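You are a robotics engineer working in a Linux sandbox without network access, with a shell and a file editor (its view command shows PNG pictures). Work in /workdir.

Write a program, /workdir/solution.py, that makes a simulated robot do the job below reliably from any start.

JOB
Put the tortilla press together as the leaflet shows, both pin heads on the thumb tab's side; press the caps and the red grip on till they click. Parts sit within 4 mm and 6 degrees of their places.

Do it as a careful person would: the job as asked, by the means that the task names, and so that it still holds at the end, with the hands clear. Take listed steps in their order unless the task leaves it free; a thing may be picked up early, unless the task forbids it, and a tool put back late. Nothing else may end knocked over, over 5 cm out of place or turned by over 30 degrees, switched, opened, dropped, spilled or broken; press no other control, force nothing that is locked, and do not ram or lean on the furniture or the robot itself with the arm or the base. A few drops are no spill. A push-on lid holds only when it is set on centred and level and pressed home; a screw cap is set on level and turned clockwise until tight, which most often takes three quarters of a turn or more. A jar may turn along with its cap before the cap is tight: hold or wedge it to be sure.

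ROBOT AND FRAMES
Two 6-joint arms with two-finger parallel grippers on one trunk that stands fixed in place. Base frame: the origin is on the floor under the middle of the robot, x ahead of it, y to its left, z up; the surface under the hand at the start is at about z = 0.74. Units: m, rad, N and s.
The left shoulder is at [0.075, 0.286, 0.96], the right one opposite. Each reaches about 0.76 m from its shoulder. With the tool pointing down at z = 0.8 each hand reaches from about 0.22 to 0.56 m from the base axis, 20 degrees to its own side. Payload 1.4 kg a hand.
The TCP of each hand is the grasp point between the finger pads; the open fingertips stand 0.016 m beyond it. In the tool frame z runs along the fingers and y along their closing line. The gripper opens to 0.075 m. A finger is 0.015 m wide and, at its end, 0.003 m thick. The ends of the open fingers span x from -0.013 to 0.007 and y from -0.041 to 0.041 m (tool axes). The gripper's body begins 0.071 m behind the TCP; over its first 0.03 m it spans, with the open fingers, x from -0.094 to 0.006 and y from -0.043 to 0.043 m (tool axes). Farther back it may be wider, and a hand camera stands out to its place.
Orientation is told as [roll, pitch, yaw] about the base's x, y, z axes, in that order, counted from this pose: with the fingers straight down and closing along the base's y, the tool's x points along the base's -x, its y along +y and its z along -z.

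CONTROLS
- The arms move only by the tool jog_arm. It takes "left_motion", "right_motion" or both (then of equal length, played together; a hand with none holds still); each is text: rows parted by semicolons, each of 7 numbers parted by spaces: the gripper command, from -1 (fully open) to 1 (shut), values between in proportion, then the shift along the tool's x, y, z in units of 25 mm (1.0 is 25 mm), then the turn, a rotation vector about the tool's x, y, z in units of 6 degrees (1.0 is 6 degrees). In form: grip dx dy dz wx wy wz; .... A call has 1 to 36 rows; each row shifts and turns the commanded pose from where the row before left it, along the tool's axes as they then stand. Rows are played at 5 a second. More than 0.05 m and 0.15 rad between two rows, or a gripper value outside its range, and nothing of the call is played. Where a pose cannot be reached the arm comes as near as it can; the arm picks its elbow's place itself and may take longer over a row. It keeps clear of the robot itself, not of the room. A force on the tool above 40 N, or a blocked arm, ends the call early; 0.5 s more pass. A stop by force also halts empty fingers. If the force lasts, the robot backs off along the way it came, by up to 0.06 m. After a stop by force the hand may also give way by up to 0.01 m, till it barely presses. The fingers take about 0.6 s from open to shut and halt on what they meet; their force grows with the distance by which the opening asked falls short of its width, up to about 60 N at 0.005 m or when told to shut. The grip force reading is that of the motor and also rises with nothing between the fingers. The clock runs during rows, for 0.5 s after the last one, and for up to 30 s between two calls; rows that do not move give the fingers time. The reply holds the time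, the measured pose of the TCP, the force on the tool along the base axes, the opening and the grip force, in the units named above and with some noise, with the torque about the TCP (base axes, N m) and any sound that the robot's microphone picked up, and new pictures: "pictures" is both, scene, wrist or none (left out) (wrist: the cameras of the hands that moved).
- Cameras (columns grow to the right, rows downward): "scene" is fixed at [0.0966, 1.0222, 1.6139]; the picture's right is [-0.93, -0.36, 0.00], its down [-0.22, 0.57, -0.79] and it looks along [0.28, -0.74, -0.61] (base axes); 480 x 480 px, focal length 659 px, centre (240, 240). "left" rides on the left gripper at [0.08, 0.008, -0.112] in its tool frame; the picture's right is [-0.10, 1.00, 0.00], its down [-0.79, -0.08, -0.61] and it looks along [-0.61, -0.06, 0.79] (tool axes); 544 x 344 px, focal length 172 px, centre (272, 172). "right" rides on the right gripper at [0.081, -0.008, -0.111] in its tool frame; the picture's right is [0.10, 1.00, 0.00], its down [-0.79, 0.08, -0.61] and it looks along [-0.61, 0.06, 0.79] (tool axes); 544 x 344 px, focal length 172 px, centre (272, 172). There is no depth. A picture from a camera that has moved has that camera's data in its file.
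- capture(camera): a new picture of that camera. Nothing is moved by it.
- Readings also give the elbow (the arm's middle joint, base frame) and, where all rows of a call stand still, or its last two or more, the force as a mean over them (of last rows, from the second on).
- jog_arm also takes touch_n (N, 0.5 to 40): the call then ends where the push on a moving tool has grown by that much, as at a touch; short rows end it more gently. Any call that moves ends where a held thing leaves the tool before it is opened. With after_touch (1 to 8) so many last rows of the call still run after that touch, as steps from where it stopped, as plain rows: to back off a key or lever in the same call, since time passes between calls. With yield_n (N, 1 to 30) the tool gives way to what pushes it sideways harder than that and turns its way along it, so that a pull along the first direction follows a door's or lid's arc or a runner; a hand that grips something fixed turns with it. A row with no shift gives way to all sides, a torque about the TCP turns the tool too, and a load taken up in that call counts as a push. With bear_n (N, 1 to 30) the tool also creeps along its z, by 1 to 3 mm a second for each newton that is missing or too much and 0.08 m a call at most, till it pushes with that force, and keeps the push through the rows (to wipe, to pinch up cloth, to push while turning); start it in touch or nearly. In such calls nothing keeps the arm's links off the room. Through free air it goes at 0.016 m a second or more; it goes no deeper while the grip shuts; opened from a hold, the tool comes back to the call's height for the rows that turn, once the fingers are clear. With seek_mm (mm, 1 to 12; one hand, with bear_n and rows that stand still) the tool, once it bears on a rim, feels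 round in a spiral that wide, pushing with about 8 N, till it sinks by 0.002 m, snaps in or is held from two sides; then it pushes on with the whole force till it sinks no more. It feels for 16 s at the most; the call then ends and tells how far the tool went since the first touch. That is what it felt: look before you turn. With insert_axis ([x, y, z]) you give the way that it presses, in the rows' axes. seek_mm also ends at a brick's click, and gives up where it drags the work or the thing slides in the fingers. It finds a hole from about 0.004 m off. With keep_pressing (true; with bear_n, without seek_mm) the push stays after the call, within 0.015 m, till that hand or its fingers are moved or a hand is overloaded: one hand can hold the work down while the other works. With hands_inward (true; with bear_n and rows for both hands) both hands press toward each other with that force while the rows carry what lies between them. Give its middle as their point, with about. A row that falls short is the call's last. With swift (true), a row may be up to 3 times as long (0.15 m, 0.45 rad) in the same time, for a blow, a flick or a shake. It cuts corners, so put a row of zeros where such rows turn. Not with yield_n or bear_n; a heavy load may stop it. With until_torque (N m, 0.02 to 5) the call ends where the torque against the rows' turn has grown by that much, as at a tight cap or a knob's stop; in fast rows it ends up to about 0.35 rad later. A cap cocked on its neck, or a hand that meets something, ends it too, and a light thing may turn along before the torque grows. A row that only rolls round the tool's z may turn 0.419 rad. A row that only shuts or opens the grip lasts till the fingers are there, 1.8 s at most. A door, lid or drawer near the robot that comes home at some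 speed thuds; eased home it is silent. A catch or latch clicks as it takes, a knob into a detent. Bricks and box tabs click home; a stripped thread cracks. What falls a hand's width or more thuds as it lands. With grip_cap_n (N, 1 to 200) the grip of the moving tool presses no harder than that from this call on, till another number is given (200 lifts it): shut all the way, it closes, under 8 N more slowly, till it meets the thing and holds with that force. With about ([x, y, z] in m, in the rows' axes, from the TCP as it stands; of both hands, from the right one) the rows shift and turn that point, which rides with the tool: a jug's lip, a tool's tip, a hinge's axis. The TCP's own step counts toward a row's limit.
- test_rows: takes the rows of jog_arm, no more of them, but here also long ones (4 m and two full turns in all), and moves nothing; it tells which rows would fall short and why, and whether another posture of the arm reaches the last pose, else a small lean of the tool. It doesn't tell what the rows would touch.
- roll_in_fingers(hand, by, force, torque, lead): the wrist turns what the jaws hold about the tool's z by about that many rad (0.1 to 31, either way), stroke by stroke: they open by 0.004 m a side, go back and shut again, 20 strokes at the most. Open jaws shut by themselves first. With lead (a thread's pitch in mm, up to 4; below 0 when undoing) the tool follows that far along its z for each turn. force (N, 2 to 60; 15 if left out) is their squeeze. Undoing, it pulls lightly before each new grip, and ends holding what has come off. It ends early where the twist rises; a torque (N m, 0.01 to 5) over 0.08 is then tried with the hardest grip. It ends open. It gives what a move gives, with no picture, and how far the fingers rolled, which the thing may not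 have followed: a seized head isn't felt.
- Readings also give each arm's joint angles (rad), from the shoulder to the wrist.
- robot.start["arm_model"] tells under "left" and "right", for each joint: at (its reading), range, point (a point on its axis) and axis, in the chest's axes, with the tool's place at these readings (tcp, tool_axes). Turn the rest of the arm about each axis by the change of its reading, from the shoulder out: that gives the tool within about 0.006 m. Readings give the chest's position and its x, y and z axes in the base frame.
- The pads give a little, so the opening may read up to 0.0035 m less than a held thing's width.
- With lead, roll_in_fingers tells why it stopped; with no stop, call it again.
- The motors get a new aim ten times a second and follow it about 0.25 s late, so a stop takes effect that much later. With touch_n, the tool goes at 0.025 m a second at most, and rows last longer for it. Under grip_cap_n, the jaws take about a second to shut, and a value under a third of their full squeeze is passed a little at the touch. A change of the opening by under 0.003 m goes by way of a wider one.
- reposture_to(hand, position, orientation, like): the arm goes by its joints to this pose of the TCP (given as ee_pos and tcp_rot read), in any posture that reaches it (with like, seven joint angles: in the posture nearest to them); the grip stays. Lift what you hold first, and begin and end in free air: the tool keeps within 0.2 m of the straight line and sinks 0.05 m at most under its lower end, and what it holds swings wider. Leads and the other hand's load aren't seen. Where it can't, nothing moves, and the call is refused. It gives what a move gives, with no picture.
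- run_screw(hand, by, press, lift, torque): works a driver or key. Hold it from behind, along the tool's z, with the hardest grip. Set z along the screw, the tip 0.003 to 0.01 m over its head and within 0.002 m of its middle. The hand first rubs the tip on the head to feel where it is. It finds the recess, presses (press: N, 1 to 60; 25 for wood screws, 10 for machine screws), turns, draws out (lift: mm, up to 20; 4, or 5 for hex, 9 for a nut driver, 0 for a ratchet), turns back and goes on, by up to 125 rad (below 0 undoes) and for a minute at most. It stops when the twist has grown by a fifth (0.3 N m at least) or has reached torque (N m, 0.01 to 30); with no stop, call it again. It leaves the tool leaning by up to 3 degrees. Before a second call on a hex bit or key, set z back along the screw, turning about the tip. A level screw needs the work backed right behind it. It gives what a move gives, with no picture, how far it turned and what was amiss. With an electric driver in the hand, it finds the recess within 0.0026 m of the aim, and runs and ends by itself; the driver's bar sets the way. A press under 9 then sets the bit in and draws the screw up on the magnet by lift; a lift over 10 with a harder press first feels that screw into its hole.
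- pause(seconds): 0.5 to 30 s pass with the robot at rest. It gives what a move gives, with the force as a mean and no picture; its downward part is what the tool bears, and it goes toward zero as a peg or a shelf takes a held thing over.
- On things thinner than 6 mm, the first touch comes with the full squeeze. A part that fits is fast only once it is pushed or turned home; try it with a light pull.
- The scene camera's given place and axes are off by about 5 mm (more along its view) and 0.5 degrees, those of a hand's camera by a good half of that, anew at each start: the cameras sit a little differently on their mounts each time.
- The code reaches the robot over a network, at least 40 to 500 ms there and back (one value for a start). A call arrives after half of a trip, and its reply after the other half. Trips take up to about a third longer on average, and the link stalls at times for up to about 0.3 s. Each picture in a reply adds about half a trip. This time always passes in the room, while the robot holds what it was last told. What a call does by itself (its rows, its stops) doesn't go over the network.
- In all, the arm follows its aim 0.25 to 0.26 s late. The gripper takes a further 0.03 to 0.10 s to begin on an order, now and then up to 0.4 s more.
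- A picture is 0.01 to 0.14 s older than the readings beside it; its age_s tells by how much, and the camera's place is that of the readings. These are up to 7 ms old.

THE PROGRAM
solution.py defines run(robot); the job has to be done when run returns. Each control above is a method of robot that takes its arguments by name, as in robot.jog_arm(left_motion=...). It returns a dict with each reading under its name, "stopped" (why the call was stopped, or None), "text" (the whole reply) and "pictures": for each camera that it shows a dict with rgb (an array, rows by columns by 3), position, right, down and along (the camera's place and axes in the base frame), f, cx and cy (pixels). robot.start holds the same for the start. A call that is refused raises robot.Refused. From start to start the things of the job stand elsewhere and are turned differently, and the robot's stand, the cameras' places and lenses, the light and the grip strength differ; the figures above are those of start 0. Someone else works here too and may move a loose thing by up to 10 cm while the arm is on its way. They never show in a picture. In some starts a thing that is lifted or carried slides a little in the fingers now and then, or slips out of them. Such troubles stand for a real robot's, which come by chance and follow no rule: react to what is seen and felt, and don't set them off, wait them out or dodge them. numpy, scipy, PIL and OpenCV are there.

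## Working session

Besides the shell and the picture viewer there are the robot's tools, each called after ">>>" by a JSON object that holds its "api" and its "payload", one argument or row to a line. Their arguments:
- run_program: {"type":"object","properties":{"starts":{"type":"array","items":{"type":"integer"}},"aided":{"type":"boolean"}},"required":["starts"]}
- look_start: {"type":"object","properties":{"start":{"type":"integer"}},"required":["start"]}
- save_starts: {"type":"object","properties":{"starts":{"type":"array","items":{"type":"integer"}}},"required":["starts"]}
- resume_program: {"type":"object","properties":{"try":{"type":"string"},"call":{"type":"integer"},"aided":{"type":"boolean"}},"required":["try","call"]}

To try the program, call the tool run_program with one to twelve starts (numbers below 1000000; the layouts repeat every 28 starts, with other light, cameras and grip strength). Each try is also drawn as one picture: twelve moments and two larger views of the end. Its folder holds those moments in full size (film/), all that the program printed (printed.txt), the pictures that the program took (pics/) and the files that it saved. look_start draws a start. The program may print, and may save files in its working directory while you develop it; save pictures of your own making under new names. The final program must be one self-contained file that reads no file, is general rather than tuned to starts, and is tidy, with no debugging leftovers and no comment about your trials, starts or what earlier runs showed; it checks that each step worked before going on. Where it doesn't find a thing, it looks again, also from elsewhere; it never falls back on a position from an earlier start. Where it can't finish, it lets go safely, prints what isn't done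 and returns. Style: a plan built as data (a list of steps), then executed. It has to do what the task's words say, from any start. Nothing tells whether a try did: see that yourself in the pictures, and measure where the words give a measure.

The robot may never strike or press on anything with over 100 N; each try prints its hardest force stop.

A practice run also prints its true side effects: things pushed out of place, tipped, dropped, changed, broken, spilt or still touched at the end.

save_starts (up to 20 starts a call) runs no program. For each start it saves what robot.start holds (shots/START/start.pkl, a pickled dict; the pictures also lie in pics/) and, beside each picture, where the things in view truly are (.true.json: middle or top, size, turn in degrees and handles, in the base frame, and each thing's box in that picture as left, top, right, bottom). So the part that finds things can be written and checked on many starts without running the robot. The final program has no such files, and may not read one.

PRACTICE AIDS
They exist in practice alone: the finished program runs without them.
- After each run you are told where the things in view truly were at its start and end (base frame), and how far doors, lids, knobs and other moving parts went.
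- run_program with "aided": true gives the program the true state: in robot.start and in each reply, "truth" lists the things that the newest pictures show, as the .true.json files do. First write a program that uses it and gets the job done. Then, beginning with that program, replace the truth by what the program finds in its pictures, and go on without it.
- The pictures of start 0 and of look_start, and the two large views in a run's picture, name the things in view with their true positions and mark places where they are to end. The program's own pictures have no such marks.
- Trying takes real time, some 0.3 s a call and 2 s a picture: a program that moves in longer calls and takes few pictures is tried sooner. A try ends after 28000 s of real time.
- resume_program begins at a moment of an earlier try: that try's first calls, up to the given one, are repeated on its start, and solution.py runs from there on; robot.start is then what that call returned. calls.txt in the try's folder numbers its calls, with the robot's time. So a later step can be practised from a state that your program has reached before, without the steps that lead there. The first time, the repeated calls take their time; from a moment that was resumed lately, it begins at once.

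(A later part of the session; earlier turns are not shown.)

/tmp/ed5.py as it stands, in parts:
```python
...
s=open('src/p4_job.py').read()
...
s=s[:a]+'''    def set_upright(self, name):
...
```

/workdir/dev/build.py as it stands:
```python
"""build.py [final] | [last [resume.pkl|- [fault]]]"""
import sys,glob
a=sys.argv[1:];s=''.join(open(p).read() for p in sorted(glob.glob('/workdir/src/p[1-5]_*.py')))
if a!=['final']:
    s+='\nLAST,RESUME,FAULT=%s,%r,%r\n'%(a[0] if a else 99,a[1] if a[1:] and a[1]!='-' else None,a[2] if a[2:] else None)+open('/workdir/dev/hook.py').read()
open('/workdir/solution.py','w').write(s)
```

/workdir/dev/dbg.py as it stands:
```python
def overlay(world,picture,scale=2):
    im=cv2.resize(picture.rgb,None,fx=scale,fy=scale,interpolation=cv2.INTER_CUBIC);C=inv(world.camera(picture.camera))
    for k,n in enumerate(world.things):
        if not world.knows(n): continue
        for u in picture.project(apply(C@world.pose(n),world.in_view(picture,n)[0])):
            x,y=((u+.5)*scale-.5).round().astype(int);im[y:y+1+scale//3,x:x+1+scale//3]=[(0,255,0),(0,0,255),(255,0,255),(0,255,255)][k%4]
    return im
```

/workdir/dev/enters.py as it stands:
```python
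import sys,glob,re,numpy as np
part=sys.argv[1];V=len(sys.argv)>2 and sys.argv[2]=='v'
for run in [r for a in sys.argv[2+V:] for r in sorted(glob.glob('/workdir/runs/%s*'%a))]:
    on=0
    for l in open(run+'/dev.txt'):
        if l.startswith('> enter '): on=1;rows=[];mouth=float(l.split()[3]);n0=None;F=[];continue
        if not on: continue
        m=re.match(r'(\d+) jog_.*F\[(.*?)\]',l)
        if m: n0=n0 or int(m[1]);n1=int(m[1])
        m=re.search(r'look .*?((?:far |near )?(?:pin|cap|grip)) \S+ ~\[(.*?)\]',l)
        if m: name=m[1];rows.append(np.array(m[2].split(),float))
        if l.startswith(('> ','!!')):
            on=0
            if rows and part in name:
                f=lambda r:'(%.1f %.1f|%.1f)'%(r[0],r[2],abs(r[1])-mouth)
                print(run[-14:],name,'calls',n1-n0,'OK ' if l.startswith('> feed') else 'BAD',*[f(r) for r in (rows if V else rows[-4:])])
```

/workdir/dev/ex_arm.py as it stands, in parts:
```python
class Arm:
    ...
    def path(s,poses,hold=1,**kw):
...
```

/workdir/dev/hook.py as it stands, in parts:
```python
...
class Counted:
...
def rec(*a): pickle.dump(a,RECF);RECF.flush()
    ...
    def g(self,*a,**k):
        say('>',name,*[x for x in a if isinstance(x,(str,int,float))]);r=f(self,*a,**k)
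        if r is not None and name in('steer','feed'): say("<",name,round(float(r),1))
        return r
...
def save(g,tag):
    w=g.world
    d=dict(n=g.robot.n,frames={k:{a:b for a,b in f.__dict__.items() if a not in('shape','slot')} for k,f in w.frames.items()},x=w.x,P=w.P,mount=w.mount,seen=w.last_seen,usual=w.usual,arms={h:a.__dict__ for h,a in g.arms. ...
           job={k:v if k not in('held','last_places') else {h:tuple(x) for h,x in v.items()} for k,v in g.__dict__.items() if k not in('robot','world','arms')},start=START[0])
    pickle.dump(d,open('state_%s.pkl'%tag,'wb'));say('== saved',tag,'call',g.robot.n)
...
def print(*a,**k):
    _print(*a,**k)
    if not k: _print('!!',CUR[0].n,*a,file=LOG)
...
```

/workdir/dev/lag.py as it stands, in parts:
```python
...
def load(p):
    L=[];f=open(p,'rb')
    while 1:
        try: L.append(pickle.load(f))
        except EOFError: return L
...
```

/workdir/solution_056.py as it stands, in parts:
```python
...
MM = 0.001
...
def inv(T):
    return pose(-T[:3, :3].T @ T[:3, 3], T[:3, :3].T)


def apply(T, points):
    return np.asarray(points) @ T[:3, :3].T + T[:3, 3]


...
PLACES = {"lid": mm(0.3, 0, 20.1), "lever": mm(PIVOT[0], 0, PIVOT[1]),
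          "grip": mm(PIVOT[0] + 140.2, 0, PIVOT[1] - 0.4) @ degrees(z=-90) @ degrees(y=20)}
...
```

>>> {"api": "run_program", "payload": {
  "starts": [14003,11217,5620,5622,5627,5615,5617,8411,5621,11218,5614,14002],
  "aided": false
}}

```text
start 14003: the program ran to its end; ended at 1084 s after 771 calls; force stops 0; side effects: none; picture: runs/058_start14003/film.png
truly, at the start (base frame, m): press base middle [0.543, 0.086, 0.775], turned -93.0 degrees; press lid middle [0.528, 0.446, 0.769], turned -84.0 degrees; press lever middle [0.53, 0.324, 0.767], turned -84.0 degrees; brass pin middle [0.45, -0.109, 0.757], turned -180.0 degrees; brass pin middle [0.505, -0.109, 0.757], turned -180.0 degrees; lever grip middle [0.612, -0.105, 0.759], turned -180.0 degrees; pin cap middle [0.559, -0.062, 0.757], turned 180.0 degrees; pin cap middle [0.559, -0.122, 0.757], turned 180.0 degrees; lid board middle [0.522, 0.408, 0.748], turned -84.0 degrees; pin board middle [0.525, -0.105, 0.746], turned -90.0 degrees
truly, at the end (base frame, m): press base middle [0.368, 0.058, 0.775], turned -88.0 degrees; press lid middle [0.383, 0.055, 0.773], turned -88.0 degrees; press lever middle [0.362, 0.058, 0.797], turned -87.0 degrees; brass pin middle [0.465, 0.061, 0.77], turned 2.0 degrees; brass pin middle [0.271, 0.053, 0.796], turned -178.0 degrees; lever grip middle [0.445, 0.062, 0.795], turned -87.0 degrees; pin cap middle [0.269, 0.094, 0.796], turned 2.0 degrees; pin cap middle [0.463, 0.102, 0.77], turned -178.0 degrees; lid board middle [0.522, 0.408, 0.748], turned -84.0 degrees; pin board middle [0.528, -0.104, 0.746], turned -90.0 degrees
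0:7/20s 1:26/82s lay the lid into the low fork: the lid's hole is not in line with the fork's
2:27/288s 3:111/514s 4:129/795s 5:52/890s 6:120/1115s 7:125/1430s 8:92/1673s 9:7/1683s The press is put together.

start 11217: the program ran to its end; ended at 1119 s after 700 calls; force stops 0; side effects: none; picture: runs/058_start11217/film.png
truly, at the start (base frame, m): press base middle [0.528, 0.101, 0.775], turned -109.0 degrees; press lid middle [0.532, 0.425, 0.769], turned -90.0 degrees; press lever middle [0.522, 0.303, 0.767], turned -90.0 degrees; brass pin middle [0.45, -0.109, 0.757], turned -180.0 degrees; brass pin middle [0.505, -0.109, 0.757], turned -180.0 degrees; lever grip middle [0.612, -0.105, 0.759], turned -180.0 degrees; pin cap middle [0.559, -0.062, 0.757], turned 180.0 degrees; pin cap middle [0.559, -0.122, 0.757], turned 180.0 degrees; lid board middle [0.522, 0.388, 0.748], turned -90.0 degrees; pin board middle [0.525, -0.105, 0.746], turned -90.0 degrees
truly, at the end (base frame, m): press base middle [0.345, 0.058, 0.775], turned -89.0 degrees; press lid middle [0.359, 0.056, 0.773], turned -89.0 degrees; press lever middle [0.339, 0.059, 0.797], turned -88.0 degrees; brass pin middle [0.442, 0.059, 0.77], turned -179.0 degrees; lever grip middle [0.423, 0.062, 0.795], turned -88.0 degrees; pin cap middle [0.247, 0.096, 0.796], turned 1.0 degrees; pin cap middle [0.441, 0.1, 0.77], turned 1.0 degrees; lid board middle [0.522, 0.388, 0.748], turned -90.0 degrees; pin board middle [0.525, -0.104, 0.746], turned -90.0 degrees
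0:7/21s 1:22/80s 2:63/246s 3:109/517s 4:106/791s 5:57/915s 6:116/1167s 7:124/1515s 8:89/1773s 9:7/1786s The press is put together.

start 5620: the program ran to its end; ended at 982 s after 685 calls; force stops 0; side effects: none; picture: runs/058_start5620/film.png
truly, at the start (base frame, m): press base middle [0.527, 0.021, 0.775], turned -99.0 degrees; press lid middle [0.553, 0.342, 0.769], turned -95.0 degrees; press lever middle [0.533, 0.221, 0.767], turned -95.0 degrees; brass pin middle [0.45, -0.209, 0.757], turned -180.0 degrees; brass pin middle [0.505, -0.209, 0.757], turned -180.0 degrees; lever grip middle [0.612, -0.205, 0.759], turned -180.0 degrees; pin cap middle [0.559, -0.162, 0.757], turned 180.0 degrees; pin cap middle [0.559, -0.222, 0.757], turned 180.0 degrees; lid board middle [0.541, 0.306, 0.748], turned -95.0 degrees
truly, at the end (base frame, m): press base middle [0.368, 0.008, 0.775], turned -88.0 degrees; press lid middle [0.382, 0.004, 0.773], turned -88.0 degrees; press lever middle [0.361, 0.008, 0.797], turned -88.0 degrees; brass pin middle [0.464, 0.01, 0.77], turned -178.0 degrees; brass pin middle [0.27, 0.004, 0.796], turned -178.0 degrees; lever grip middle [0.445, 0.011, 0.795], turned -88.0 degrees; pin cap middle [0.269, 0.045, 0.796], turned -178.0 degrees; pin cap middle [0.463, 0.051, 0.77], turned -178.0 degrees; lid board middle [0.541, 0.306, 0.748], turned -95.0 degrees; pin board middle [0.524, -0.205, 0.746], turned -90.0 degrees
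0:7/20s 1:24/79s 2:69/225s 3:111/451s press the far cap on: the far cap does not show where it was
4:103/714s 5:61/829s 6:105/1015s 7:115/1292s 8:65/1456s 9:7/1469s The press is put together.

start 5622: the program ran to its end; ended at 941 s after 689 calls; force stops 0; side effects: none; picture: runs/058_start5622/film.png
truly, at the start (base frame, m): press base middle [0.537, -0.044, 0.775], turned -90.0 degrees; press lid middle [0.548, 0.23, 0.769], turned -91.0 degrees; press lever middle [0.536, 0.108, 0.767], turned -91.0 degrees; brass pin middle [0.45, -0.309, 0.757], turned -180.0 degrees; brass pin middle [0.505, -0.309, 0.757], turned -180.0 degrees; lever grip middle [0.612, -0.305, 0.759], turned -180.0 degrees; pin cap middle [0.559, -0.262, 0.757], turned 180.0 degrees; pin cap middle [0.559, -0.322, 0.757], turned 180.0 degrees; lid board middle [0.538, 0.193, 0.748], turned -91.0 degrees; pin board middle [0.525, -0.305, 0.746], turned -90.0 degrees
truly, at the end (base frame, m): press base middle [0.359, -0.007, 0.775], turned -89.0 degrees; press lid middle [0.372, -0.01, 0.773], turned -89.0 degrees; press lever middle [0.352, -0.008, 0.797], turned -89.0 degrees; brass pin middle [0.455, -0.006, 0.77], turned 1.0 degrees; brass pin middle [0.261, -0.01, 0.796], turned -179.0 degrees; lever grip middle [0.436, -0.006, 0.795], turned -89.0 degrees; pin cap middle [0.455, 0.035, 0.77], turned -179.0 degrees; pin cap middle [0.26, 0.031, 0.796], turned -179.0 degrees; pin board middle [0.526, -0.305, 0.746], turned -90.0 degrees; lid board middle [0.538, 0.193, 0.748], turned -91.0 degrees
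0:7/21s 1:29/78s 2:66/224s 3:108/421s 4:118/677s 5:57/787s 6:109/980s 7:108/1249s 8:80/1442s 9:7/1455s The press is put together.

start 5627: the program ran to its end; ended at 893 s after 693 calls; force stops 0; side effects: none; picture: runs/058_start5627/film.png
truly, at the start (base frame, m): press base middle [0.524, 0.02, 0.775], turned -91.0 degrees; press lid middle [0.536, 0.33, 0.769], turned -84.0 degrees; press lever middle [0.539, 0.208, 0.767], turned -84.0 degrees; brass pin middle [0.45, -0.209, 0.757], turned -180.0 degrees; brass pin middle [0.505, -0.209, 0.757], turned -180.0 degrees; lever grip middle [0.612, -0.205, 0.759], turned -180.0 degrees; pin cap middle [0.559, -0.162, 0.757], turned 180.0 degrees; pin cap middle [0.559, -0.222, 0.757], turned 180.0 degrees; lid board middle [0.531, 0.292, 0.748], turned -84.0 degrees; pin board middle [0.525, -0.205, 0.746], turned -90.0 degrees
truly, at the end (base frame, m): press base middle [0.357, 0.011, 0.775], turned -87.0 degrees; press lid middle [0.372, 0.008, 0.773], turned -87.0 degrees; press lever middle [0.351, 0.011, 0.797], turned -87.0 degrees; brass pin middle [0.454, 0.015, 0.77], turned -177.0 degrees; brass pin middle [0.26, 0.006, 0.796], turned -177.0 degrees; lever grip middle [0.434, 0.015, 0.795], turned -87.0 degrees; pin cap middle [0.258, 0.047, 0.796], turned -177.0 degrees; pin cap middle [0.452, 0.056, 0.77], turned -177.0 degrees; lid board middle [0.531, 0.292, 0.748], turned -84.0 degrees; pin board middle [0.527, -0.203, 0.746], turned -90.0 degrees
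0:7/20s 1:22/72s 2:69/204s 3:111/418s 4:111/652s 5:58/751s 6:109/926s 7:105/1171s 8:94/1397s 9:7/1409s The press is put together.

start 5615: the program ran to its end; ended at 1087 s after 791 calls; force stops 0; side effects: none; picture: runs/058_start5615/film.png
truly, at the start (base frame, m): press base middle [0.51, 0.039, 0.775], turned -82.0 degrees; press lid middle [0.551, 0.321, 0.769], turned -92.0 degrees; press lever middle [0.537, 0.199, 0.767], turned -92.0 degrees; brass pin middle [0.45, -0.209, 0.757], turned -180.0 degrees; brass pin middle [0.505, -0.209, 0.757], turned -180.0 degrees; lever grip middle [0.612, -0.205, 0.759], turned -180.0 degrees; pin cap middle [0.559, -0.162, 0.757], turned 180.0 degrees; pin cap middle [0.559, -0.222, 0.757], turned 180.0 degrees; lid board middle [0.54, 0.284, 0.748], turned -92.0 degrees; pin board middle [0.525, -0.205, 0.746], turned -90.0 degrees
truly, at the end (base frame, m): press base middle [0.367, 0.007, 0.775], turned -91.0 degrees; press lid middle [0.381, 0.004, 0.773], turned -91.0 degrees; press lever middle [0.36, 0.007, 0.797], turned -90.0 degrees; brass pin middle [0.463, 0.006, 0.77], turned 179.0 degrees; lever grip middle [0.444, 0.007, 0.795], turned -90.0 degrees; pin cap middle [0.27, 0.049, 0.796], turned 179.0 degrees; pin cap middle [0.464, 0.047, 0.77], turned 179.0 degrees; lid board middle [0.54, 0.284, 0.748], turned -92.0 degrees; pin board middle [0.525, -0.205, 0.746], turned -90.0 degrees
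0:7/24s 1:24/74s lay the lid into the low fork: the lid's hole is not in line with the fork's
2:37/335s 3:114/541s 4:133/821s 5:59/930s 6:116/1161s 7:118/1471s 8:86/1705s 9:7/1717s The press is put together.

start 5617: the program ran to its end; ended at 972 s after 728 calls; force stops 0; side effects: none; picture: runs/058_start5617/film.png
truly, at the start (base frame, m): press base middle [0.528, 0.101, 0.775], turned -109.0 degrees; press lid middle [0.532, 0.425, 0.769], turned -90.0 degrees; press lever middle [0.522, 0.303, 0.767], turned -90.0 degrees; brass pin middle [0.45, -0.109, 0.757], turned -180.0 degrees; brass pin middle [0.505, -0.109, 0.757], turned -180.0 degrees; lever grip middle [0.612, -0.105, 0.759], turned -180.0 degrees; pin cap middle [0.559, -0.062, 0.757], turned 180.0 degrees; pin cap middle [0.559, -0.122, 0.757], turned 180.0 degrees; lid board middle [0.522, 0.388, 0.748], turned -90.0 degrees
truly, at the end (base frame, m): press base middle [0.344, 0.056, 0.775], turned -89.0 degrees; press lid middle [0.359, 0.053, 0.773], turned -89.0 degrees; press lever middle [0.337, 0.056, 0.797], turned -89.0 degrees; brass pin middle [0.441, 0.056, 0.77], turned -179.0 degrees; lever grip middle [0.421, 0.058, 0.795], turned -89.0 degrees; pin cap middle [0.246, 0.095, 0.796], turned -179.0 degrees; pin cap middle [0.44, 0.097, 0.77], turned -179.0 degrees; lid board middle [0.522, 0.388, 0.748], turned -90.0 degrees; pin board middle [0.524, -0.105, 0.746], turned -90.0 degrees
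0:7/22s 1:22/70s 2:87/271s 3:117/510s 4:110/744s 5:58/863s 6:116/1075s 7:114/1369s 8:90/1608s 9:7/1622s The press is put together.

start 8411: the program ran to its end; ended at 968 s after 756 calls; force stops 0; side effects: none; picture: runs/058_start8411/film.png
truly, at the start (base frame, m): press base middle [0.535, 0.124, 0.775], turned -99.0 degrees; press lid middle [0.536, 0.43, 0.769], turned -92.0 degrees; press lever middle [0.522, 0.308, 0.767], turned -92.0 degrees; brass pin middle [0.45, -0.109, 0.757], turned -180.0 degrees; brass pin middle [0.505, -0.109, 0.757], turned -180.0 degrees; lever grip middle [0.612, -0.105, 0.759], turned -180.0 degrees; pin cap middle [0.559, -0.062, 0.757], turned 180.0 degrees; pin cap middle [0.559, -0.122, 0.757], turned 180.0 degrees; lid board middle [0.525, 0.393, 0.748], turned -92.0 degrees
truly, at the end (base frame, m): press base middle [0.366, 0.073, 0.775], turned -88.0 degrees; press lid middle [0.38, 0.07, 0.773], turned -88.0 degrees; press lever middle [0.36, 0.073, 0.797], turned -87.0 degrees; brass pin middle [0.463, 0.076, 0.77], turned -178.0 degrees; brass pin middle [0.269, 0.068, 0.796], turned -178.0 degrees; lever grip middle [0.443, 0.078, 0.795], turned -87.0 degrees; pin cap middle [0.267, 0.109, 0.796], turned 2.0 degrees; pin cap middle [0.461, 0.117, 0.77], turned -178.0 degrees; lid board middle [0.525, 0.393, 0.748], turned -92.0 degrees; pin board middle [0.529, -0.106, 0.746], turned -90.0 degrees
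0:7/21s 1:24/68s 2:67/221s 3:121/462s 4:136/743s 5:62/862s 6:126/1074s 7:116/1358s 8:90/1605s 9:7/1617s The press is put together.

start 5621: the program ran to its end; ended at 1106 s after 729 calls; force stops 0; side effects: none; picture: runs/058_start5621/film.png
truly, at the start (base frame, m): press base middle [0.501, 0.047, 0.775], turned -78.0 degrees; press lid middle [0.526, 0.355, 0.769], turned -82.0 degrees; press lever middle [0.532, 0.233, 0.767], turned -82.0 degrees; brass pin middle [0.45, -0.209, 0.757], turned -180.0 degrees; brass pin middle [0.505, -0.209, 0.757], turned -180.0 degrees; lever grip middle [0.612, -0.205, 0.759], turned -180.0 degrees; pin cap middle [0.559, -0.162, 0.757], turned 180.0 degrees; pin cap middle [0.559, -0.222, 0.757], turned 180.0 degrees; lid board middle [0.521, 0.317, 0.748], turned -82.0 degrees
truly, at the end (base frame, m): press base middle [0.357, 0.008, 0.775], turned -90.0 degrees; press lid middle [0.372, 0.004, 0.773], turned -90.0 degrees; press lever middle [0.35, 0.008, 0.797], turned -90.0 degrees; brass pin middle [0.454, 0.007, 0.77], turned 0.0 degrees; lever grip middle [0.434, 0.008, 0.795], turned -90.0 degrees; pin cap middle [0.454, 0.048, 0.77], turned 180.0 degrees; pin cap middle [0.259, 0.048, 0.796], turned 0.0 degrees; lid board middle [0.521, 0.317, 0.748], turned -82.0 degrees; pin board middle [0.523, -0.205, 0.746], turned -90.0 degrees
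0:7/24s 1:27/84s 2:80/262s 3:120/502s 4:120/763s 5:57/871s 6:122/1114s 7:112/1419s 8:77/1625s 9:7/1636s The press is put together.

start 11218: the program ran to its end; ended at 964 s after 676 calls; force stops 0; side effects: none; picture: runs/058_start11218/film.png
truly, at the start (base frame, m): press base middle [0.536, 0.003, 0.775], turned -74.0 degrees; press lid middle [0.522, 0.354, 0.769], turned -83.0 degrees; press lever middle [0.528, 0.231, 0.767], turned -83.0 degrees; brass pin middle [0.45, -0.209, 0.757], turned -180.0 degrees; brass pin middle [0.505, -0.209, 0.757], turned -180.0 degrees; lever grip middle [0.612, -0.205, 0.759], turned -180.0 degrees; pin cap middle [0.559, -0.162, 0.757], turned 180.0 degrees; pin cap middle [0.559, -0.222, 0.757], turned 180.0 degrees; lid board middle [0.517, 0.316, 0.748], turned -83.0 degrees; pin board middle [0.525, -0.205, 0.746], turned -90.0 degrees
truly, at the end (base frame, m): press base middle [0.357, -0.003, 0.775], turned -90.0 degrees; press lid middle [0.371, -0.006, 0.773], turned -90.0 degrees; press lever middle [0.351, -0.002, 0.797], turned -90.0 degrees; brass pin middle [0.454, -0.003, 0.77], turned 180.0 degrees; brass pin middle [0.26, -0.003, 0.796], turned 180.0 degrees; lever grip middle [0.435, -0.002, 0.795], turned -90.0 degrees; pin cap middle [0.454, 0.038, 0.77], turned 180.0 degrees; pin cap middle [0.26, 0.038, 0.796], turned 180.0 degrees; lid board middle [0.517, 0.316, 0.748], turned -83.0 degrees; pin board middle [0.525, -0.205, 0.746], turned -90.0 degrees
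0:7/21s 1:44/123s 2:60/262s 3:95/478s 4:103/724s 5:54/836s 6:102/1025s 7:118/1329s 8:86/1567s 9:7/1582s The press is put together.

start 5614: the program ran to its end; ended at 1393 s after 889 calls; force stops 0; side effects: none; picture: runs/058_start5614/film.png
truly, at the start (base frame, m): press base middle [0.517, 0.016, 0.775], turned -92.0 degrees; press lid middle [0.55, 0.316, 0.769], turned -91.0 degrees; press lever middle [0.537, 0.194, 0.767], turned -91.0 degrees; brass pin middle [0.45, -0.209, 0.757], turned -180.0 degrees; brass pin middle [0.505, -0.209, 0.757], turned -180.0 degrees; lever grip middle [0.612, -0.205, 0.759], turned -180.0 degrees; pin cap middle [0.559, -0.162, 0.757], turned 180.0 degrees; pin cap middle [0.559, -0.222, 0.757], turned 180.0 degrees; lid board middle [0.539, 0.279, 0.748], turned -91.0 degrees; pin board middle [0.525, -0.205, 0.746], turned -90.0 degrees
truly, at the end (base frame, m): press base middle [0.365, 0.009, 0.775], turned -89.0 degrees; press lid middle [0.379, 0.006, 0.773], turned -89.0 degrees; press lever middle [0.358, 0.009, 0.797], turned -88.0 degrees; brass pin middle [0.461, 0.01, 0.77], turned -179.0 degrees; brass pin middle [0.267, 0.006, 0.796], turned -179.0 degrees; lever grip middle [0.442, 0.011, 0.795], turned -88.0 degrees; pin cap middle [0.266, 0.047, 0.796], turned 1.0 degrees; pin cap middle [0.46, 0.051, 0.77], turned 1.0 degrees; lid board middle [0.539, 0.28, 0.748], turned -91.0 degrees; pin board middle [0.535, -0.209, 0.746], turned -90.0 degrees
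0:7/21s 1:24/82s 2:80/277s 3:139/588s 4:123/873s 5:80/1035s 6:103/1261s 7:119/1602s press the red grip on: the grip sticks 56 mm before its place
8:50/2058s 9:7/2065s The press is put together.

start 14002: the program ran to its end; ended at 1173 s after 719 calls; force stops 0; side effects: none; picture: runs/058_start14002/film.png
truly, at the start (base frame, m): press base middle [0.509, 0.019, 0.775], turned -107.0 degrees; press lid middle [0.53, 0.329, 0.769], turned -89.0 degrees; press lever middle [0.523, 0.206, 0.767], turned -89.0 degrees; brass pin middle [0.45, -0.209, 0.757], turned -180.0 degrees; brass pin middle [0.505, -0.209, 0.757], turned -180.0 degrees; lever grip middle [0.612, -0.205, 0.759], turned -180.0 degrees; pin cap middle [0.559, -0.162, 0.757], turned 180.0 degrees; pin cap middle [0.559, -0.222, 0.757], turned 180.0 degrees; lid board middle [0.522, 0.291, 0.748], turned -89.0 degrees; pin board middle [0.525, -0.205, 0.746], turned -90.0 degrees
truly, at the end (base frame, m): press base middle [0.362, 0.006, 0.775], turned -91.0 degrees; press lid middle [0.377, 0.003, 0.773], turned -90.0 degrees; press lever middle [0.356, 0.007, 0.797], turned -91.0 degrees; brass pin middle [0.46, 0.004, 0.77], turned 179.0 degrees; lever grip middle [0.44, 0.006, 0.795], turned -91.0 degrees; pin cap middle [0.46, 0.045, 0.77], turned -1.0 degrees; pin cap middle [0.266, 0.048, 0.796], turned -1.0 degrees; lid board middle [0.522, 0.291, 0.748], turned -89.0 degrees; pin board middle [0.526, -0.204, 0.746], turned -90.0 degrees
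0:7/24s 1:22/77s 2:72/254s 3:110/496s 4:113/763s 5:66/897s 6:135/1199s 7:113/1539s 8:74/1769s 9:7/1777s The press is put together.
```

```bash
cd /workdir && python3 dev/enters.py grip 058 | cut -c1-150; OMP_NUM_THREADS=1 python3 dev/tip.py 058 | head -12
```

```text
058_start11217 grip calls 12 OK  (1.2 -2.5|5.5) (1.1 -2.5|1.9) (0.6 -0.1|-3.4)
058_start11218 grip calls 9 OK  (1.9 -3.8|5.2) (-0.6 -1.3|-0.6) (0.1 -0.3|-8.0)
058_start14002 grip calls 16 OK  (5.4 -2.2|3.3) (2.9 1.4|0.9) (-1.5 2.5|0.7) (-2.0 -2.1|-2.8)
058_start14003 grip calls 17 OK  (0.8 -1.8|3.7) (2.5 -1.3|1.8) (2.1 -0.5|1.7) (-0.6 -0.5|-5.2)
/058_start5614 grip calls 111 BAD (-1.9 -1.6|1.9) (-3.0 -1.0|1.7) (-2.8 -2.1|1.6) (-3.0 -1.9|1.5)
/058_start5614 grip calls 8 OK  (0.9 -2.8|6.5) (-0.7 0.7|-2.5)
/058_start5615 grip calls 16 OK  (4.3 -1.3|5.7) (3.1 -1.9|3.2) (-0.0 2.3|0.6) (-2.3 1.6|1.5)
/058_start5617 grip calls 9 OK  (2.4 -2.6|5.2) (0.2 -1.5|0.1) (-0.8 -0.9|-4.9)
/058_start5620 grip calls 8 OK  (2.0 -2.7|4.7) (-0.6 -0.7|-1.9)
/058_start5621 grip calls 16 OK  (3.6 -1.4|2.1) (1.0 0.8|0.7) (-2.2 1.8|0.7) (-4.9 -2.3|-3.4)
/058_start5622 grip calls 5 OK  (3.9 -1.5|2.9) (1.1 1.1|-4.2)
/058_start5627 grip calls 9 OK  (3.4 -1.3|7.4) (2.3 -1.9|2.5) (1.1 -1.2|-6.2)
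/058_start8411 grip calls 12 OK  (5.0 -1.7|9.4) (2.3 1.1|1.2) (0.7 -0.1|-3.8)
058_start11217 n 4 rod tip first [ 0.3 -1. ] last [ 0.6 -0.9] | inside: grip [-0.5 -0.1] rod [ 0.2 -1.1] diff [-0.7  1. ]
058_start11218 n 5 rod tip first [ 0.4 -1.1] last [ 0.6 -0.9] | inside: grip [-0.1 -0.4] rod [ 0.4 -1. ] diff [-0.4  0.7]
058_start14002 n 5 rod tip first [-0.8 -1.2] last [ 1.1 -1.1] | inside: grip [-0.5 -0.5] rod [ 1.  -1.2] diff [-1.5  0.7]
058_start14003 n 5 rod tip first [-0.1 -0.8] last [-0.6 -0.5] | inside: grip [ 0.2 -0.3] rod [ 0.3 -0.5] diff [-0.1  0.2]
/058_start5614 n 31 rod tip first [-2.3 -1.5] last [ 1.9 -0.9] | inside: grip [-0.6 -0.4] rod [ 0.7 -1.1] diff [-1.2  0.7]
/058_start5615 n 6 rod tip first [-1.7 -1.2] last [ 2.1 -1. ] | inside: grip [-0.5 -0.2] rod [ 0.8 -1.1] diff [-1.4  0.9]
/058_start5617 n 5 rod tip first [ 1.1 -1.2] last [ 1.  -1.3] | inside: grip [ 0.  -0.6] rod [ 0.5 -1.4] diff [-0.5  0.8]
/058_start5620 n 2 rod tip first [ 0.8 -1. ] last [ 0.9 -1. ] | inside: grip [-1.1 -0.5] rod [-0.1 -1.1] diff [-1.   0.5]
/058_start5621 n 6 rod tip first [ 0.8 -1.2] last [ 3.5 -1.3] | inside: grip [0.6 0.1] rod [ 3.9 -1.6] diff [-3.4  1.6]
/058_start5622 n 3 rod tip first [-0.7 -1.1] last [-0.8 -1.1] | inside: grip [-0.8  0.1] rod [-0.5 -1.2] diff [-0.3  1.2]
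/058_start5627 n 5 rod tip first [-0.6 -1.3] last [-0.3 -1.4] | inside: grip [-1.5 -0.8] rod [-0.5 -1.5] diff [-1.1  0.7]
/058_start8411 n 5 rod tip first [-2.1 -1.5] last [-1.2 -1.6] | inside: grip [-0.8 -0.4] rod [-0.4 -1.6] diff [-0.4  1.2]
```

```bash
cd /workdir && cat > dev/tip2.py <<'EOF'
import sys,glob,pickle,numpy as np
sys.path.insert(0,'/workdir')
from solution_056 import *
for run in [r for a in sys.argv[1:] for r in sorted(glob.glob('/workdir/runs/*%s'%a))]:
    f=open(run+'/rec.pkl','rb');out=[]
    while 1:
        try: r=pickle.load(f)
        except Exception: break
        if r[0]=='look' and all(k in r[3] for k in('grip','lever','base')):
            P=r[3];G=inv(P['base'])@P['grip'];E=inv(PLACES['grip'])@G;way=E[1,3]*1000
            if 25<way<70 and np.hypot(E[0,3],E[2,3])<0.01:
                rod=apply(inv(P['base'])@P['lever'],[(140.2+min(way,54))*MM,0,-1.2*MM])*1000
                out.append('%d|%.0f:g(%.1f %.1f)r(%.1f %.1f)'%(r[1],way,G[1,3]*1000,G[2,3]*1000-56,rod[1],rod[2]-56))
    print(run[-14:],*out,'\n')
EOF
OMP_NUM_THREADS=1 python3 dev/tip2.py 058_start5614 058_start14003 058_start5627 058_start5617
```

```text
/058_start5614 716|65:g(-1.5 -1.1)r(-2.3 -1.5) 720|57:g(-5.5 -2.7)r(-2.3 -1.5) 724|56:g(-3.3 -1.9)r(-2.0 -1.6) 728|56:g(-2.7 1.0)r(-2.0 -1.5) 732|57:g(-0.7 -1.5)r(-2.1 -1.6) 736|57:g(-2.6 -2.0)r(-2.3 -1.6) 740|61:g(0.2 -1.8)r(0.9 -1.3) 744|60:g(-0.5 1.3)r(1.3 -1.2) 748|59:g(-0.2 1.7)r(1.6 -1.2) 752|59:g(1.8 1.6)r(2.9 -1.2) 756|59:g(2.5 1.5)r(3.5 -1.2) 760|59:g(3.6 1.8)r(4.4 -1.2) 764|59:g(3.8 1.7)r(4.7 -1.2) 768|59:g(4.1 1.7)r(5.2 -1.2) 771|56:g(4.3 -2.7)r(5.3 -1.3) 775|56:g(4.8 -1.3)r(5.5 -1.2) 779|56:g(4.9 -2.3)r(5.5 -1.3) 783|56:g(5.0 -2.2)r(5.6 -1.4) 787|56:g(5.0 -2.4)r(5.6 -1.6) 791|56:g(2.9 -0.1)r(4.8 -1.5) 795|56:g(3.0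 -1.9)r(3.5 -1.5) 799|56:g(1.4 0.4)r(2.5 -1.3) 803|56:g(1.5 -0.7)r(2.1 -1.2) 807|56:g(1.6 -0.1)r(2.0 -1.1) 811|56:g(2.1 -2.7)r(1.7 -1.1) 815|56:g(2.3 -0.9)r(2.0 -1.0) 819|56:g(3.1 0.1)r(2.6 -0.9) 823|56:g(3.4 -1.0)r(2.9 -0.9) 827|56:g(3.5 -0.7)r(3.1 -0.9) 844|66:g(2.4 1.3)r(1.8 -0.9) 848|61:g(0.1 -3.0)r(1.9 -0.9) 852|52:g(0.4 0.9)r(1.7 -1.0) 857|40:g(-0.5 -0.3)r(0.8 -1.0) 861|29:g(-0.6 -0.4)r(0.6 -1.1) 

058_start14003 711|64:g(-0.4 1.2)r(-0.1 -0.8) 715|61:g(-0.0 -0.8)r(-0.3 -0.6) 719|58:g(-0.1 -2.0)r(-0.2 -0.6) 723|56:g(-1.9 -2.1)r(-0.7 -0.6) 727|56:g(-1.8 -1.2)r(-0.6 -0.5) 731|49:g(0.7 -0.3)r(0.3 -0.5) 735|39:g(0.8 -0.6)r(0.4 -0.5) 739|27:g(-0.8 -0.0)r(0.3 -0.6) 

/058_start5627 629|68:g(-1.5 -0.5)r(-0.6 -1.3) 636|63:g(0.1 -1.6)r(-0.6 -1.3) 641|65:g(-0.4 2.4)r(-0.6 -1.4) 645|62:g(-2.8 -2.4)r(-0.6 -1.4) 649|57:g(-1.5 -2.6)r(-0.3 -1.4) 653|48:g(-0.6 -1.5)r(-0.2 -1.4) 657|33:g(-1.9 -0.4)r(-0.4 -1.5) 

/058_start5617 658|68:g(0.8 2.2)r(1.1 -1.2) 667|65:g(2.2 2.9)r(1.1 -1.2) 672|66:g(1.7 2.1)r(1.1 -1.2) 676|59:g(-1.3 -3.3)r(1.1 -1.2) 680|54:g(0.4 -1.5)r(1.0 -1.3) 684|49:g(1.0 -0.6)r(0.9 -1.3) 688|40:g(-0.2 -0.9)r(0.5 -1.4) 692|29:g(-0.4 -0.4)r(0.3 -1.4) 
```

```bash
cd /workdir && awk '/===== 8/{c++} c==1' runs/058_start5614/dev.txt | grep -v jog_ | cut -c1-230 | sed 's/ H\[[^|]*|/ |/' | head -48; python3 - <<'EOF'
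from PIL import Image, ImageDraw
import glob,os
run='runs/058_start5614'
caps=[int(l.split()[0]) for l in open(run+'/calls.txt') if 'capture' in l]
names=sorted((os.path.basename(f)[:-4] for f in glob.glob(run+'/pics/*.png') if '/000_' not in f),key=lambda s:int(s.split('_')[0]))
calls=[724,736,748,783,807,852]
W=Image.new('RGB',(1260,6*210))
for k,c in enumerate(calls):
    l,r=names[caps.index(c-1)],names[caps.index(c)]
    a=Image.open(f'{run}/pics/{l}.png').crop((190,125,334,167)).resize((720,210),Image.BICUBIC)
    b=Image.open(f'{run}/pics/{r}.png').crop((220,130,328,172)).resize((540,210),Image.BICUBIC)
    W.paste(a,(0,k*210));W.paste(b,(720,k*210));ImageDraw.Draw(W).text((4,k*210+4),f'{c}',fill=(255,255,0))
W.save('/tmp/a.png')
EOF
```

```text
===== 8 press the red grip on
677 repo l p[304.9 431.9 927.4] gap 35.3 F[0.1, -0.4, -0.3]
> grasp grip
   681 look r3.7/0.3 grip 0.86 [ 611.7 -240.1  758.6] [ 0.1 -0.  -0. ] x1
> steer right 3.5
   683 look r0.6/0.1 grip 0.84 [ 611.7 -240.2  758.6] [ 0.1 -0.  -0.1] x1
   trim 1 calls 5.1 -> 1.6 [1.9, 0.5, 0.9]
   685 look r0.3/0.1 grip 0.80 [ 611.6 -240.2  758.6] [ 0.1 -0.  -0.1] x2
< steer 1.4
> steer right 1.7
   687 look r1.3/0.1 grip 0.83 [ 611.7 -240.2  758.6] [ 0.1 -0.  -0.1] x1
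   trim 7 calls 5.2 -> 3.3 [-2.5, -0.2, 8.3]
   695 look r4.4/0.3 grip 0.83 [ 611.8 -240.1  758.6] [ 0.1 -0.  -0.1] x1
   trim 7 calls 4.1 -> 2.2 [-4.3, -0.6, 9.1]
   703 look r2.8/0.2 grip 0.83 [ 611.8 -240.1  758.6] [ 0.1 -0.  -0.1] x1
< steer 3.8
   707 look r0.0/0.0 grip 0.88 H[9.8 0.3 9.6] [158.7   0.  -90. ] x1
   710 look l2.7/0.5 base 0.67 [359.9   8.  741.5] [0.1 0.  1.9] | lever 0.73 ~[ 0.   0.  -0.1] [-0.   0.1 -0.4] x1
> press_on grip
   713 look l0.8/0.3 r0.9/1.9 grip 0.87/0.82 ~[-9.2 70.9 28.1] [ 1.  -1.9 -0.7] | base 0.67/0.61 [360.2   7.8 741.5] [0.2 0.  2.1] x2
> steer right 1.8
   716 look l0.5/0.1 r1.3/0.5 grip 0.66/0.75 ~[ 1.8 65.4 -0.5] [0.3 0.3 0.4] | base 0.69/0.54 [360.3   8.1 741.5] [ 0.1 -0.   2. ] x3
< steer 1.3
> enter right 54.2
   720 look l0.6/0.1 r0.3/0.2 grip 0.83/0.75 ~[ 6.1 56.6 -0.7] [-0.6 -0.2 -0.6] | base 0.68/0.55 [360.7   8.4 741.6] [ 0.1 -0.   2.1] x2
   724 look l0.4/0.1 r0.6/0.1 grip 0.75/0.75 ~[ 3.8 56.4 -0.6] [ 0.4 -0.2 -0.1] | base 0.68/0.59 [360.7   8.4 741.6] [ 0.1 -0.   2.1] x3
   728 look l0.4/0.1 r0.4/0.1 grip 0.72/0.72 ~[ 2.2 56.2  1.8] [-0.  0. -0.] | base 0.67/0.56 [360.7   8.8 741.6] [ 0.1 -0.   2.2] x2
   732 look l0.2/0.1 r0.4/0.1 grip 0.67/0.66 ~[ 1.2 57.3 -1.1] [-0.1  0.3  0.1] | base 0.67/0.58 [360.4   8.7 741.5] [0.2 0.  2.1] x3
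   736 look l0.2/0.1 r0.8/0.2 grip 0.62/0.64 ~[ 3.2 57.3 -1. ] [ 0.1  0.2 -0.1] | base 0.69/0.62 [360.4   8.7 741.5] [0.2 0.  2.1] x3
   740 look l0.6/0.2 r1.8/0.9 grip 0.62/0.74 ~[ 0.4 60.8 -1.7] [0.4 0.8 1.1] | base 0.66/0.69 [359.6   8.5 741.5] [ 0.1 -0.   1.7] x2
   744 look l0.1/0.0 r1.4/0.2 grip 0.67/0.72 ~[-0.  59.7  1.4] [ 0.2  0.2 -0.3] | base 0.66/0.72 [359.7   8.3 741.5] [0.1 0.  1.8] x1
   748 look l0.1/0.0 r0.5/0.1 grip 0.65/0.70 ~[-0.4 59.4  1.7] [ 0.  -0.  -0.2] | base 0.66/0.69 [359.7   8.4 741.5] [0.1 0.  1.8] x1
   752 look l0.1/0.0 r0.3/0.2 grip 0.64/0.71 ~[-2.2 59.3  0.9] [ 0.3 -0.   0.1] | base 0.68/0.66 [359.8   8.4 741.5] [0.1 0.  1.8] x1
   756 look l0.2/0.0 r0.8/0.0 grip 0.64/0.71 ~[-2.8 59.3  0.5] [ 0.5 -0.3  0. ] | base 0.69/0.66 [359.9   8.4 741.5] [0.1 0.  1.9] x1
   760 look l0.2/0.0 r0.3/0.1 grip 0.63/0.69 ~[-4.  59.2  0.4] [ 0.4 -0.  -0. ] | base 0.68/0.66 [359.8   8.4 741.5] [0.1 0.  1.9] x1
   764 look l0.1/0.0 r0.4/0.1 grip 0.65/0.69 ~[-4.2 58.9  0.3] [0.3 0.  0. ] | base 0.67/0.64 [359.8   8.4 741.5] [0.1 0.  1.9] x1
   768 look l0.1/0.0 r0.3/0.0 grip 0.63/0.71 ~[-4.4 58.9  0.2] [0.3 0.1 0.1] | base 0.67/0.62 [359.8   8.4 741.5] [0.1 0.  1.9] x1
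   771 look l0.4/0.1 r1.1/0.4 grip 0.87/0.73 ~[-3.1 56.4 -4. ] [ 0.9 -0.1  0.5] | base 0.69/0.63 [360.5   9.1 741.6] [ 0.1 -0.   1.9] x2
   775 look l0.2/0.0 r0.8/0.1 grip 0.84/0.78 ~[-4.1 56.4 -2.9] [-0.  -0.  -0.1] | base 0.70/0.65 [360.6   9.2 741.6] [ 0.1 -0.   2. ] x1
   779 look l0.1/0.0 r0.4/0.1 grip 0.89/0.77 ~[-3.9 56.3 -3.8] [0.4 0.1 0. ] | base 0.71/0.63 [360.7   9.3 741.6] [ 0.1 -0.   2. ] x1
   783 look l0.2/0.0 r0.4/0.0 grip 0.91/0.76 ~[-3.9 56.2 -3.8] [0.4 0.2 0. ] | base 0.70/0.63 [360.6   9.3 741.6] [ 0.1 -0.   2.1] x1
   787 look l0.1/0.0 r1.3/0.2 grip 0.87/0.75 ~[-3.9 56.4 -3.9] [-0.1 -0.1  0.7] | base 0.70/0.61 [360.7   9.3 741.6] [ 0.1 -0.   2. ] x1
   791 look l0.1/0.0 r1.0/0.5 grip 0.65/0.79 ~[-2.7 55.6 -1.1] [ 0.  -0.4 -0.5] | base 0.70/0.61 [360.8   9.2 741.6] [ 0.1 -0.   2.2] x3
   795 look l0.1/0.0 r0.8/0.3 grip 0.81/0.76 ~[-2.2 56.1 -2.8] [-0.2  0.3  0.5] | base 0.70/0.68 [360.6   9.2 741.6] [ 0.1 -0.   2.1] x1
   799 look l0.2/0.0 r0.6/0.2 grip 0.82/0.76 ~[-1.4 55.7 -0.1] [ 0.2 -0.  -0.3] | base 0.68/0.62 [360.7   9.4 741.6] [ 0.1 -0.   2.2] x2
   803 look l0.0/0.0 r0.8/0.1 grip 0.76/0.74 ~[-1.1 55.9 -1.2] [ 0.6 -0.   0.2] | base 0.69/0.66 [360.8   9.4 741.6] [ 0.1 -0.   2.2] x2
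   807 look l0.1/0.0 r1.2/0.1 grip 0.81/0.75 ~[-1.4 55.7 -0.6] [0.5 0.2 0.2] | base 0.69/0.63 [360.7   9.4 741.6] [ 0.1 -0.   2.2] x1
   811 look l0.0/0.0 r0.7/0.1 grip 0.89/0.77 ~[-1.1 55.9 -3.3] [-0.6 -0.2  0.1] | base 0.69/0.64 [360.7   9.4 741.6] [ 0.1 -0.   2.2] x1
```

View /tmp/a.png

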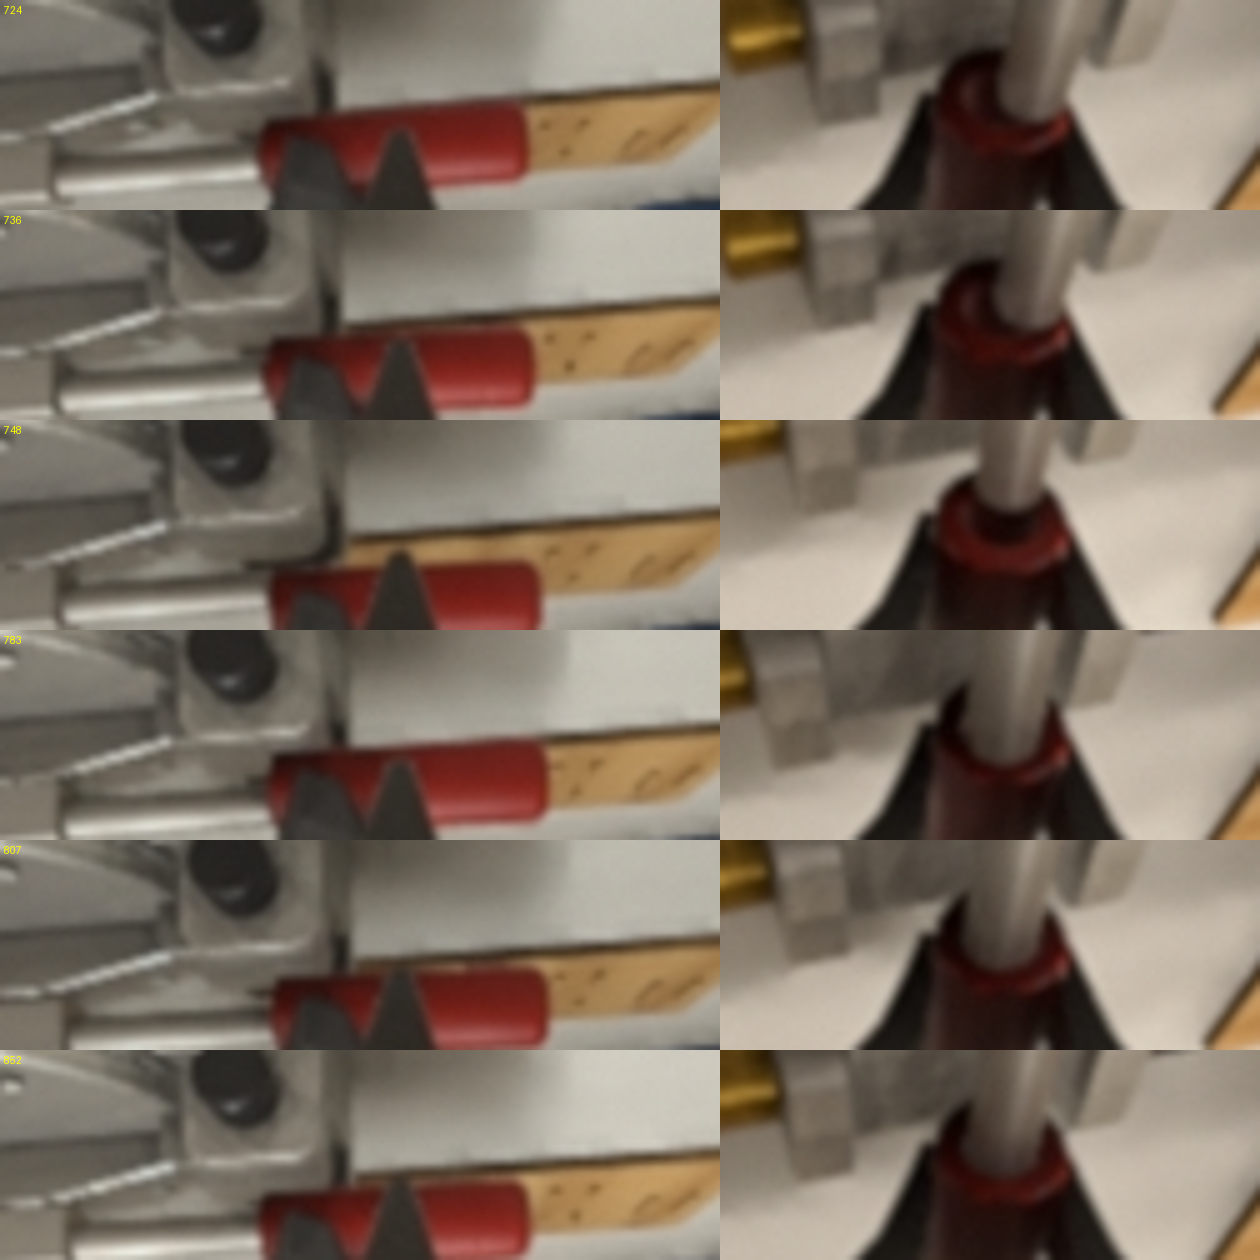

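```bash
cd /workdir && python3 dev/build.py final && python3 dev/lint.py && OMP_NUM_THREADS=1 python3 dev/mock.py 3 | tail -2 && grep -c 'open(\|pickle\|/workdir' solution.py; cp solution.py solution_059.py
```

```text
1852 lines; longest 139
The press is put together.
601 calls 5 s
0
```

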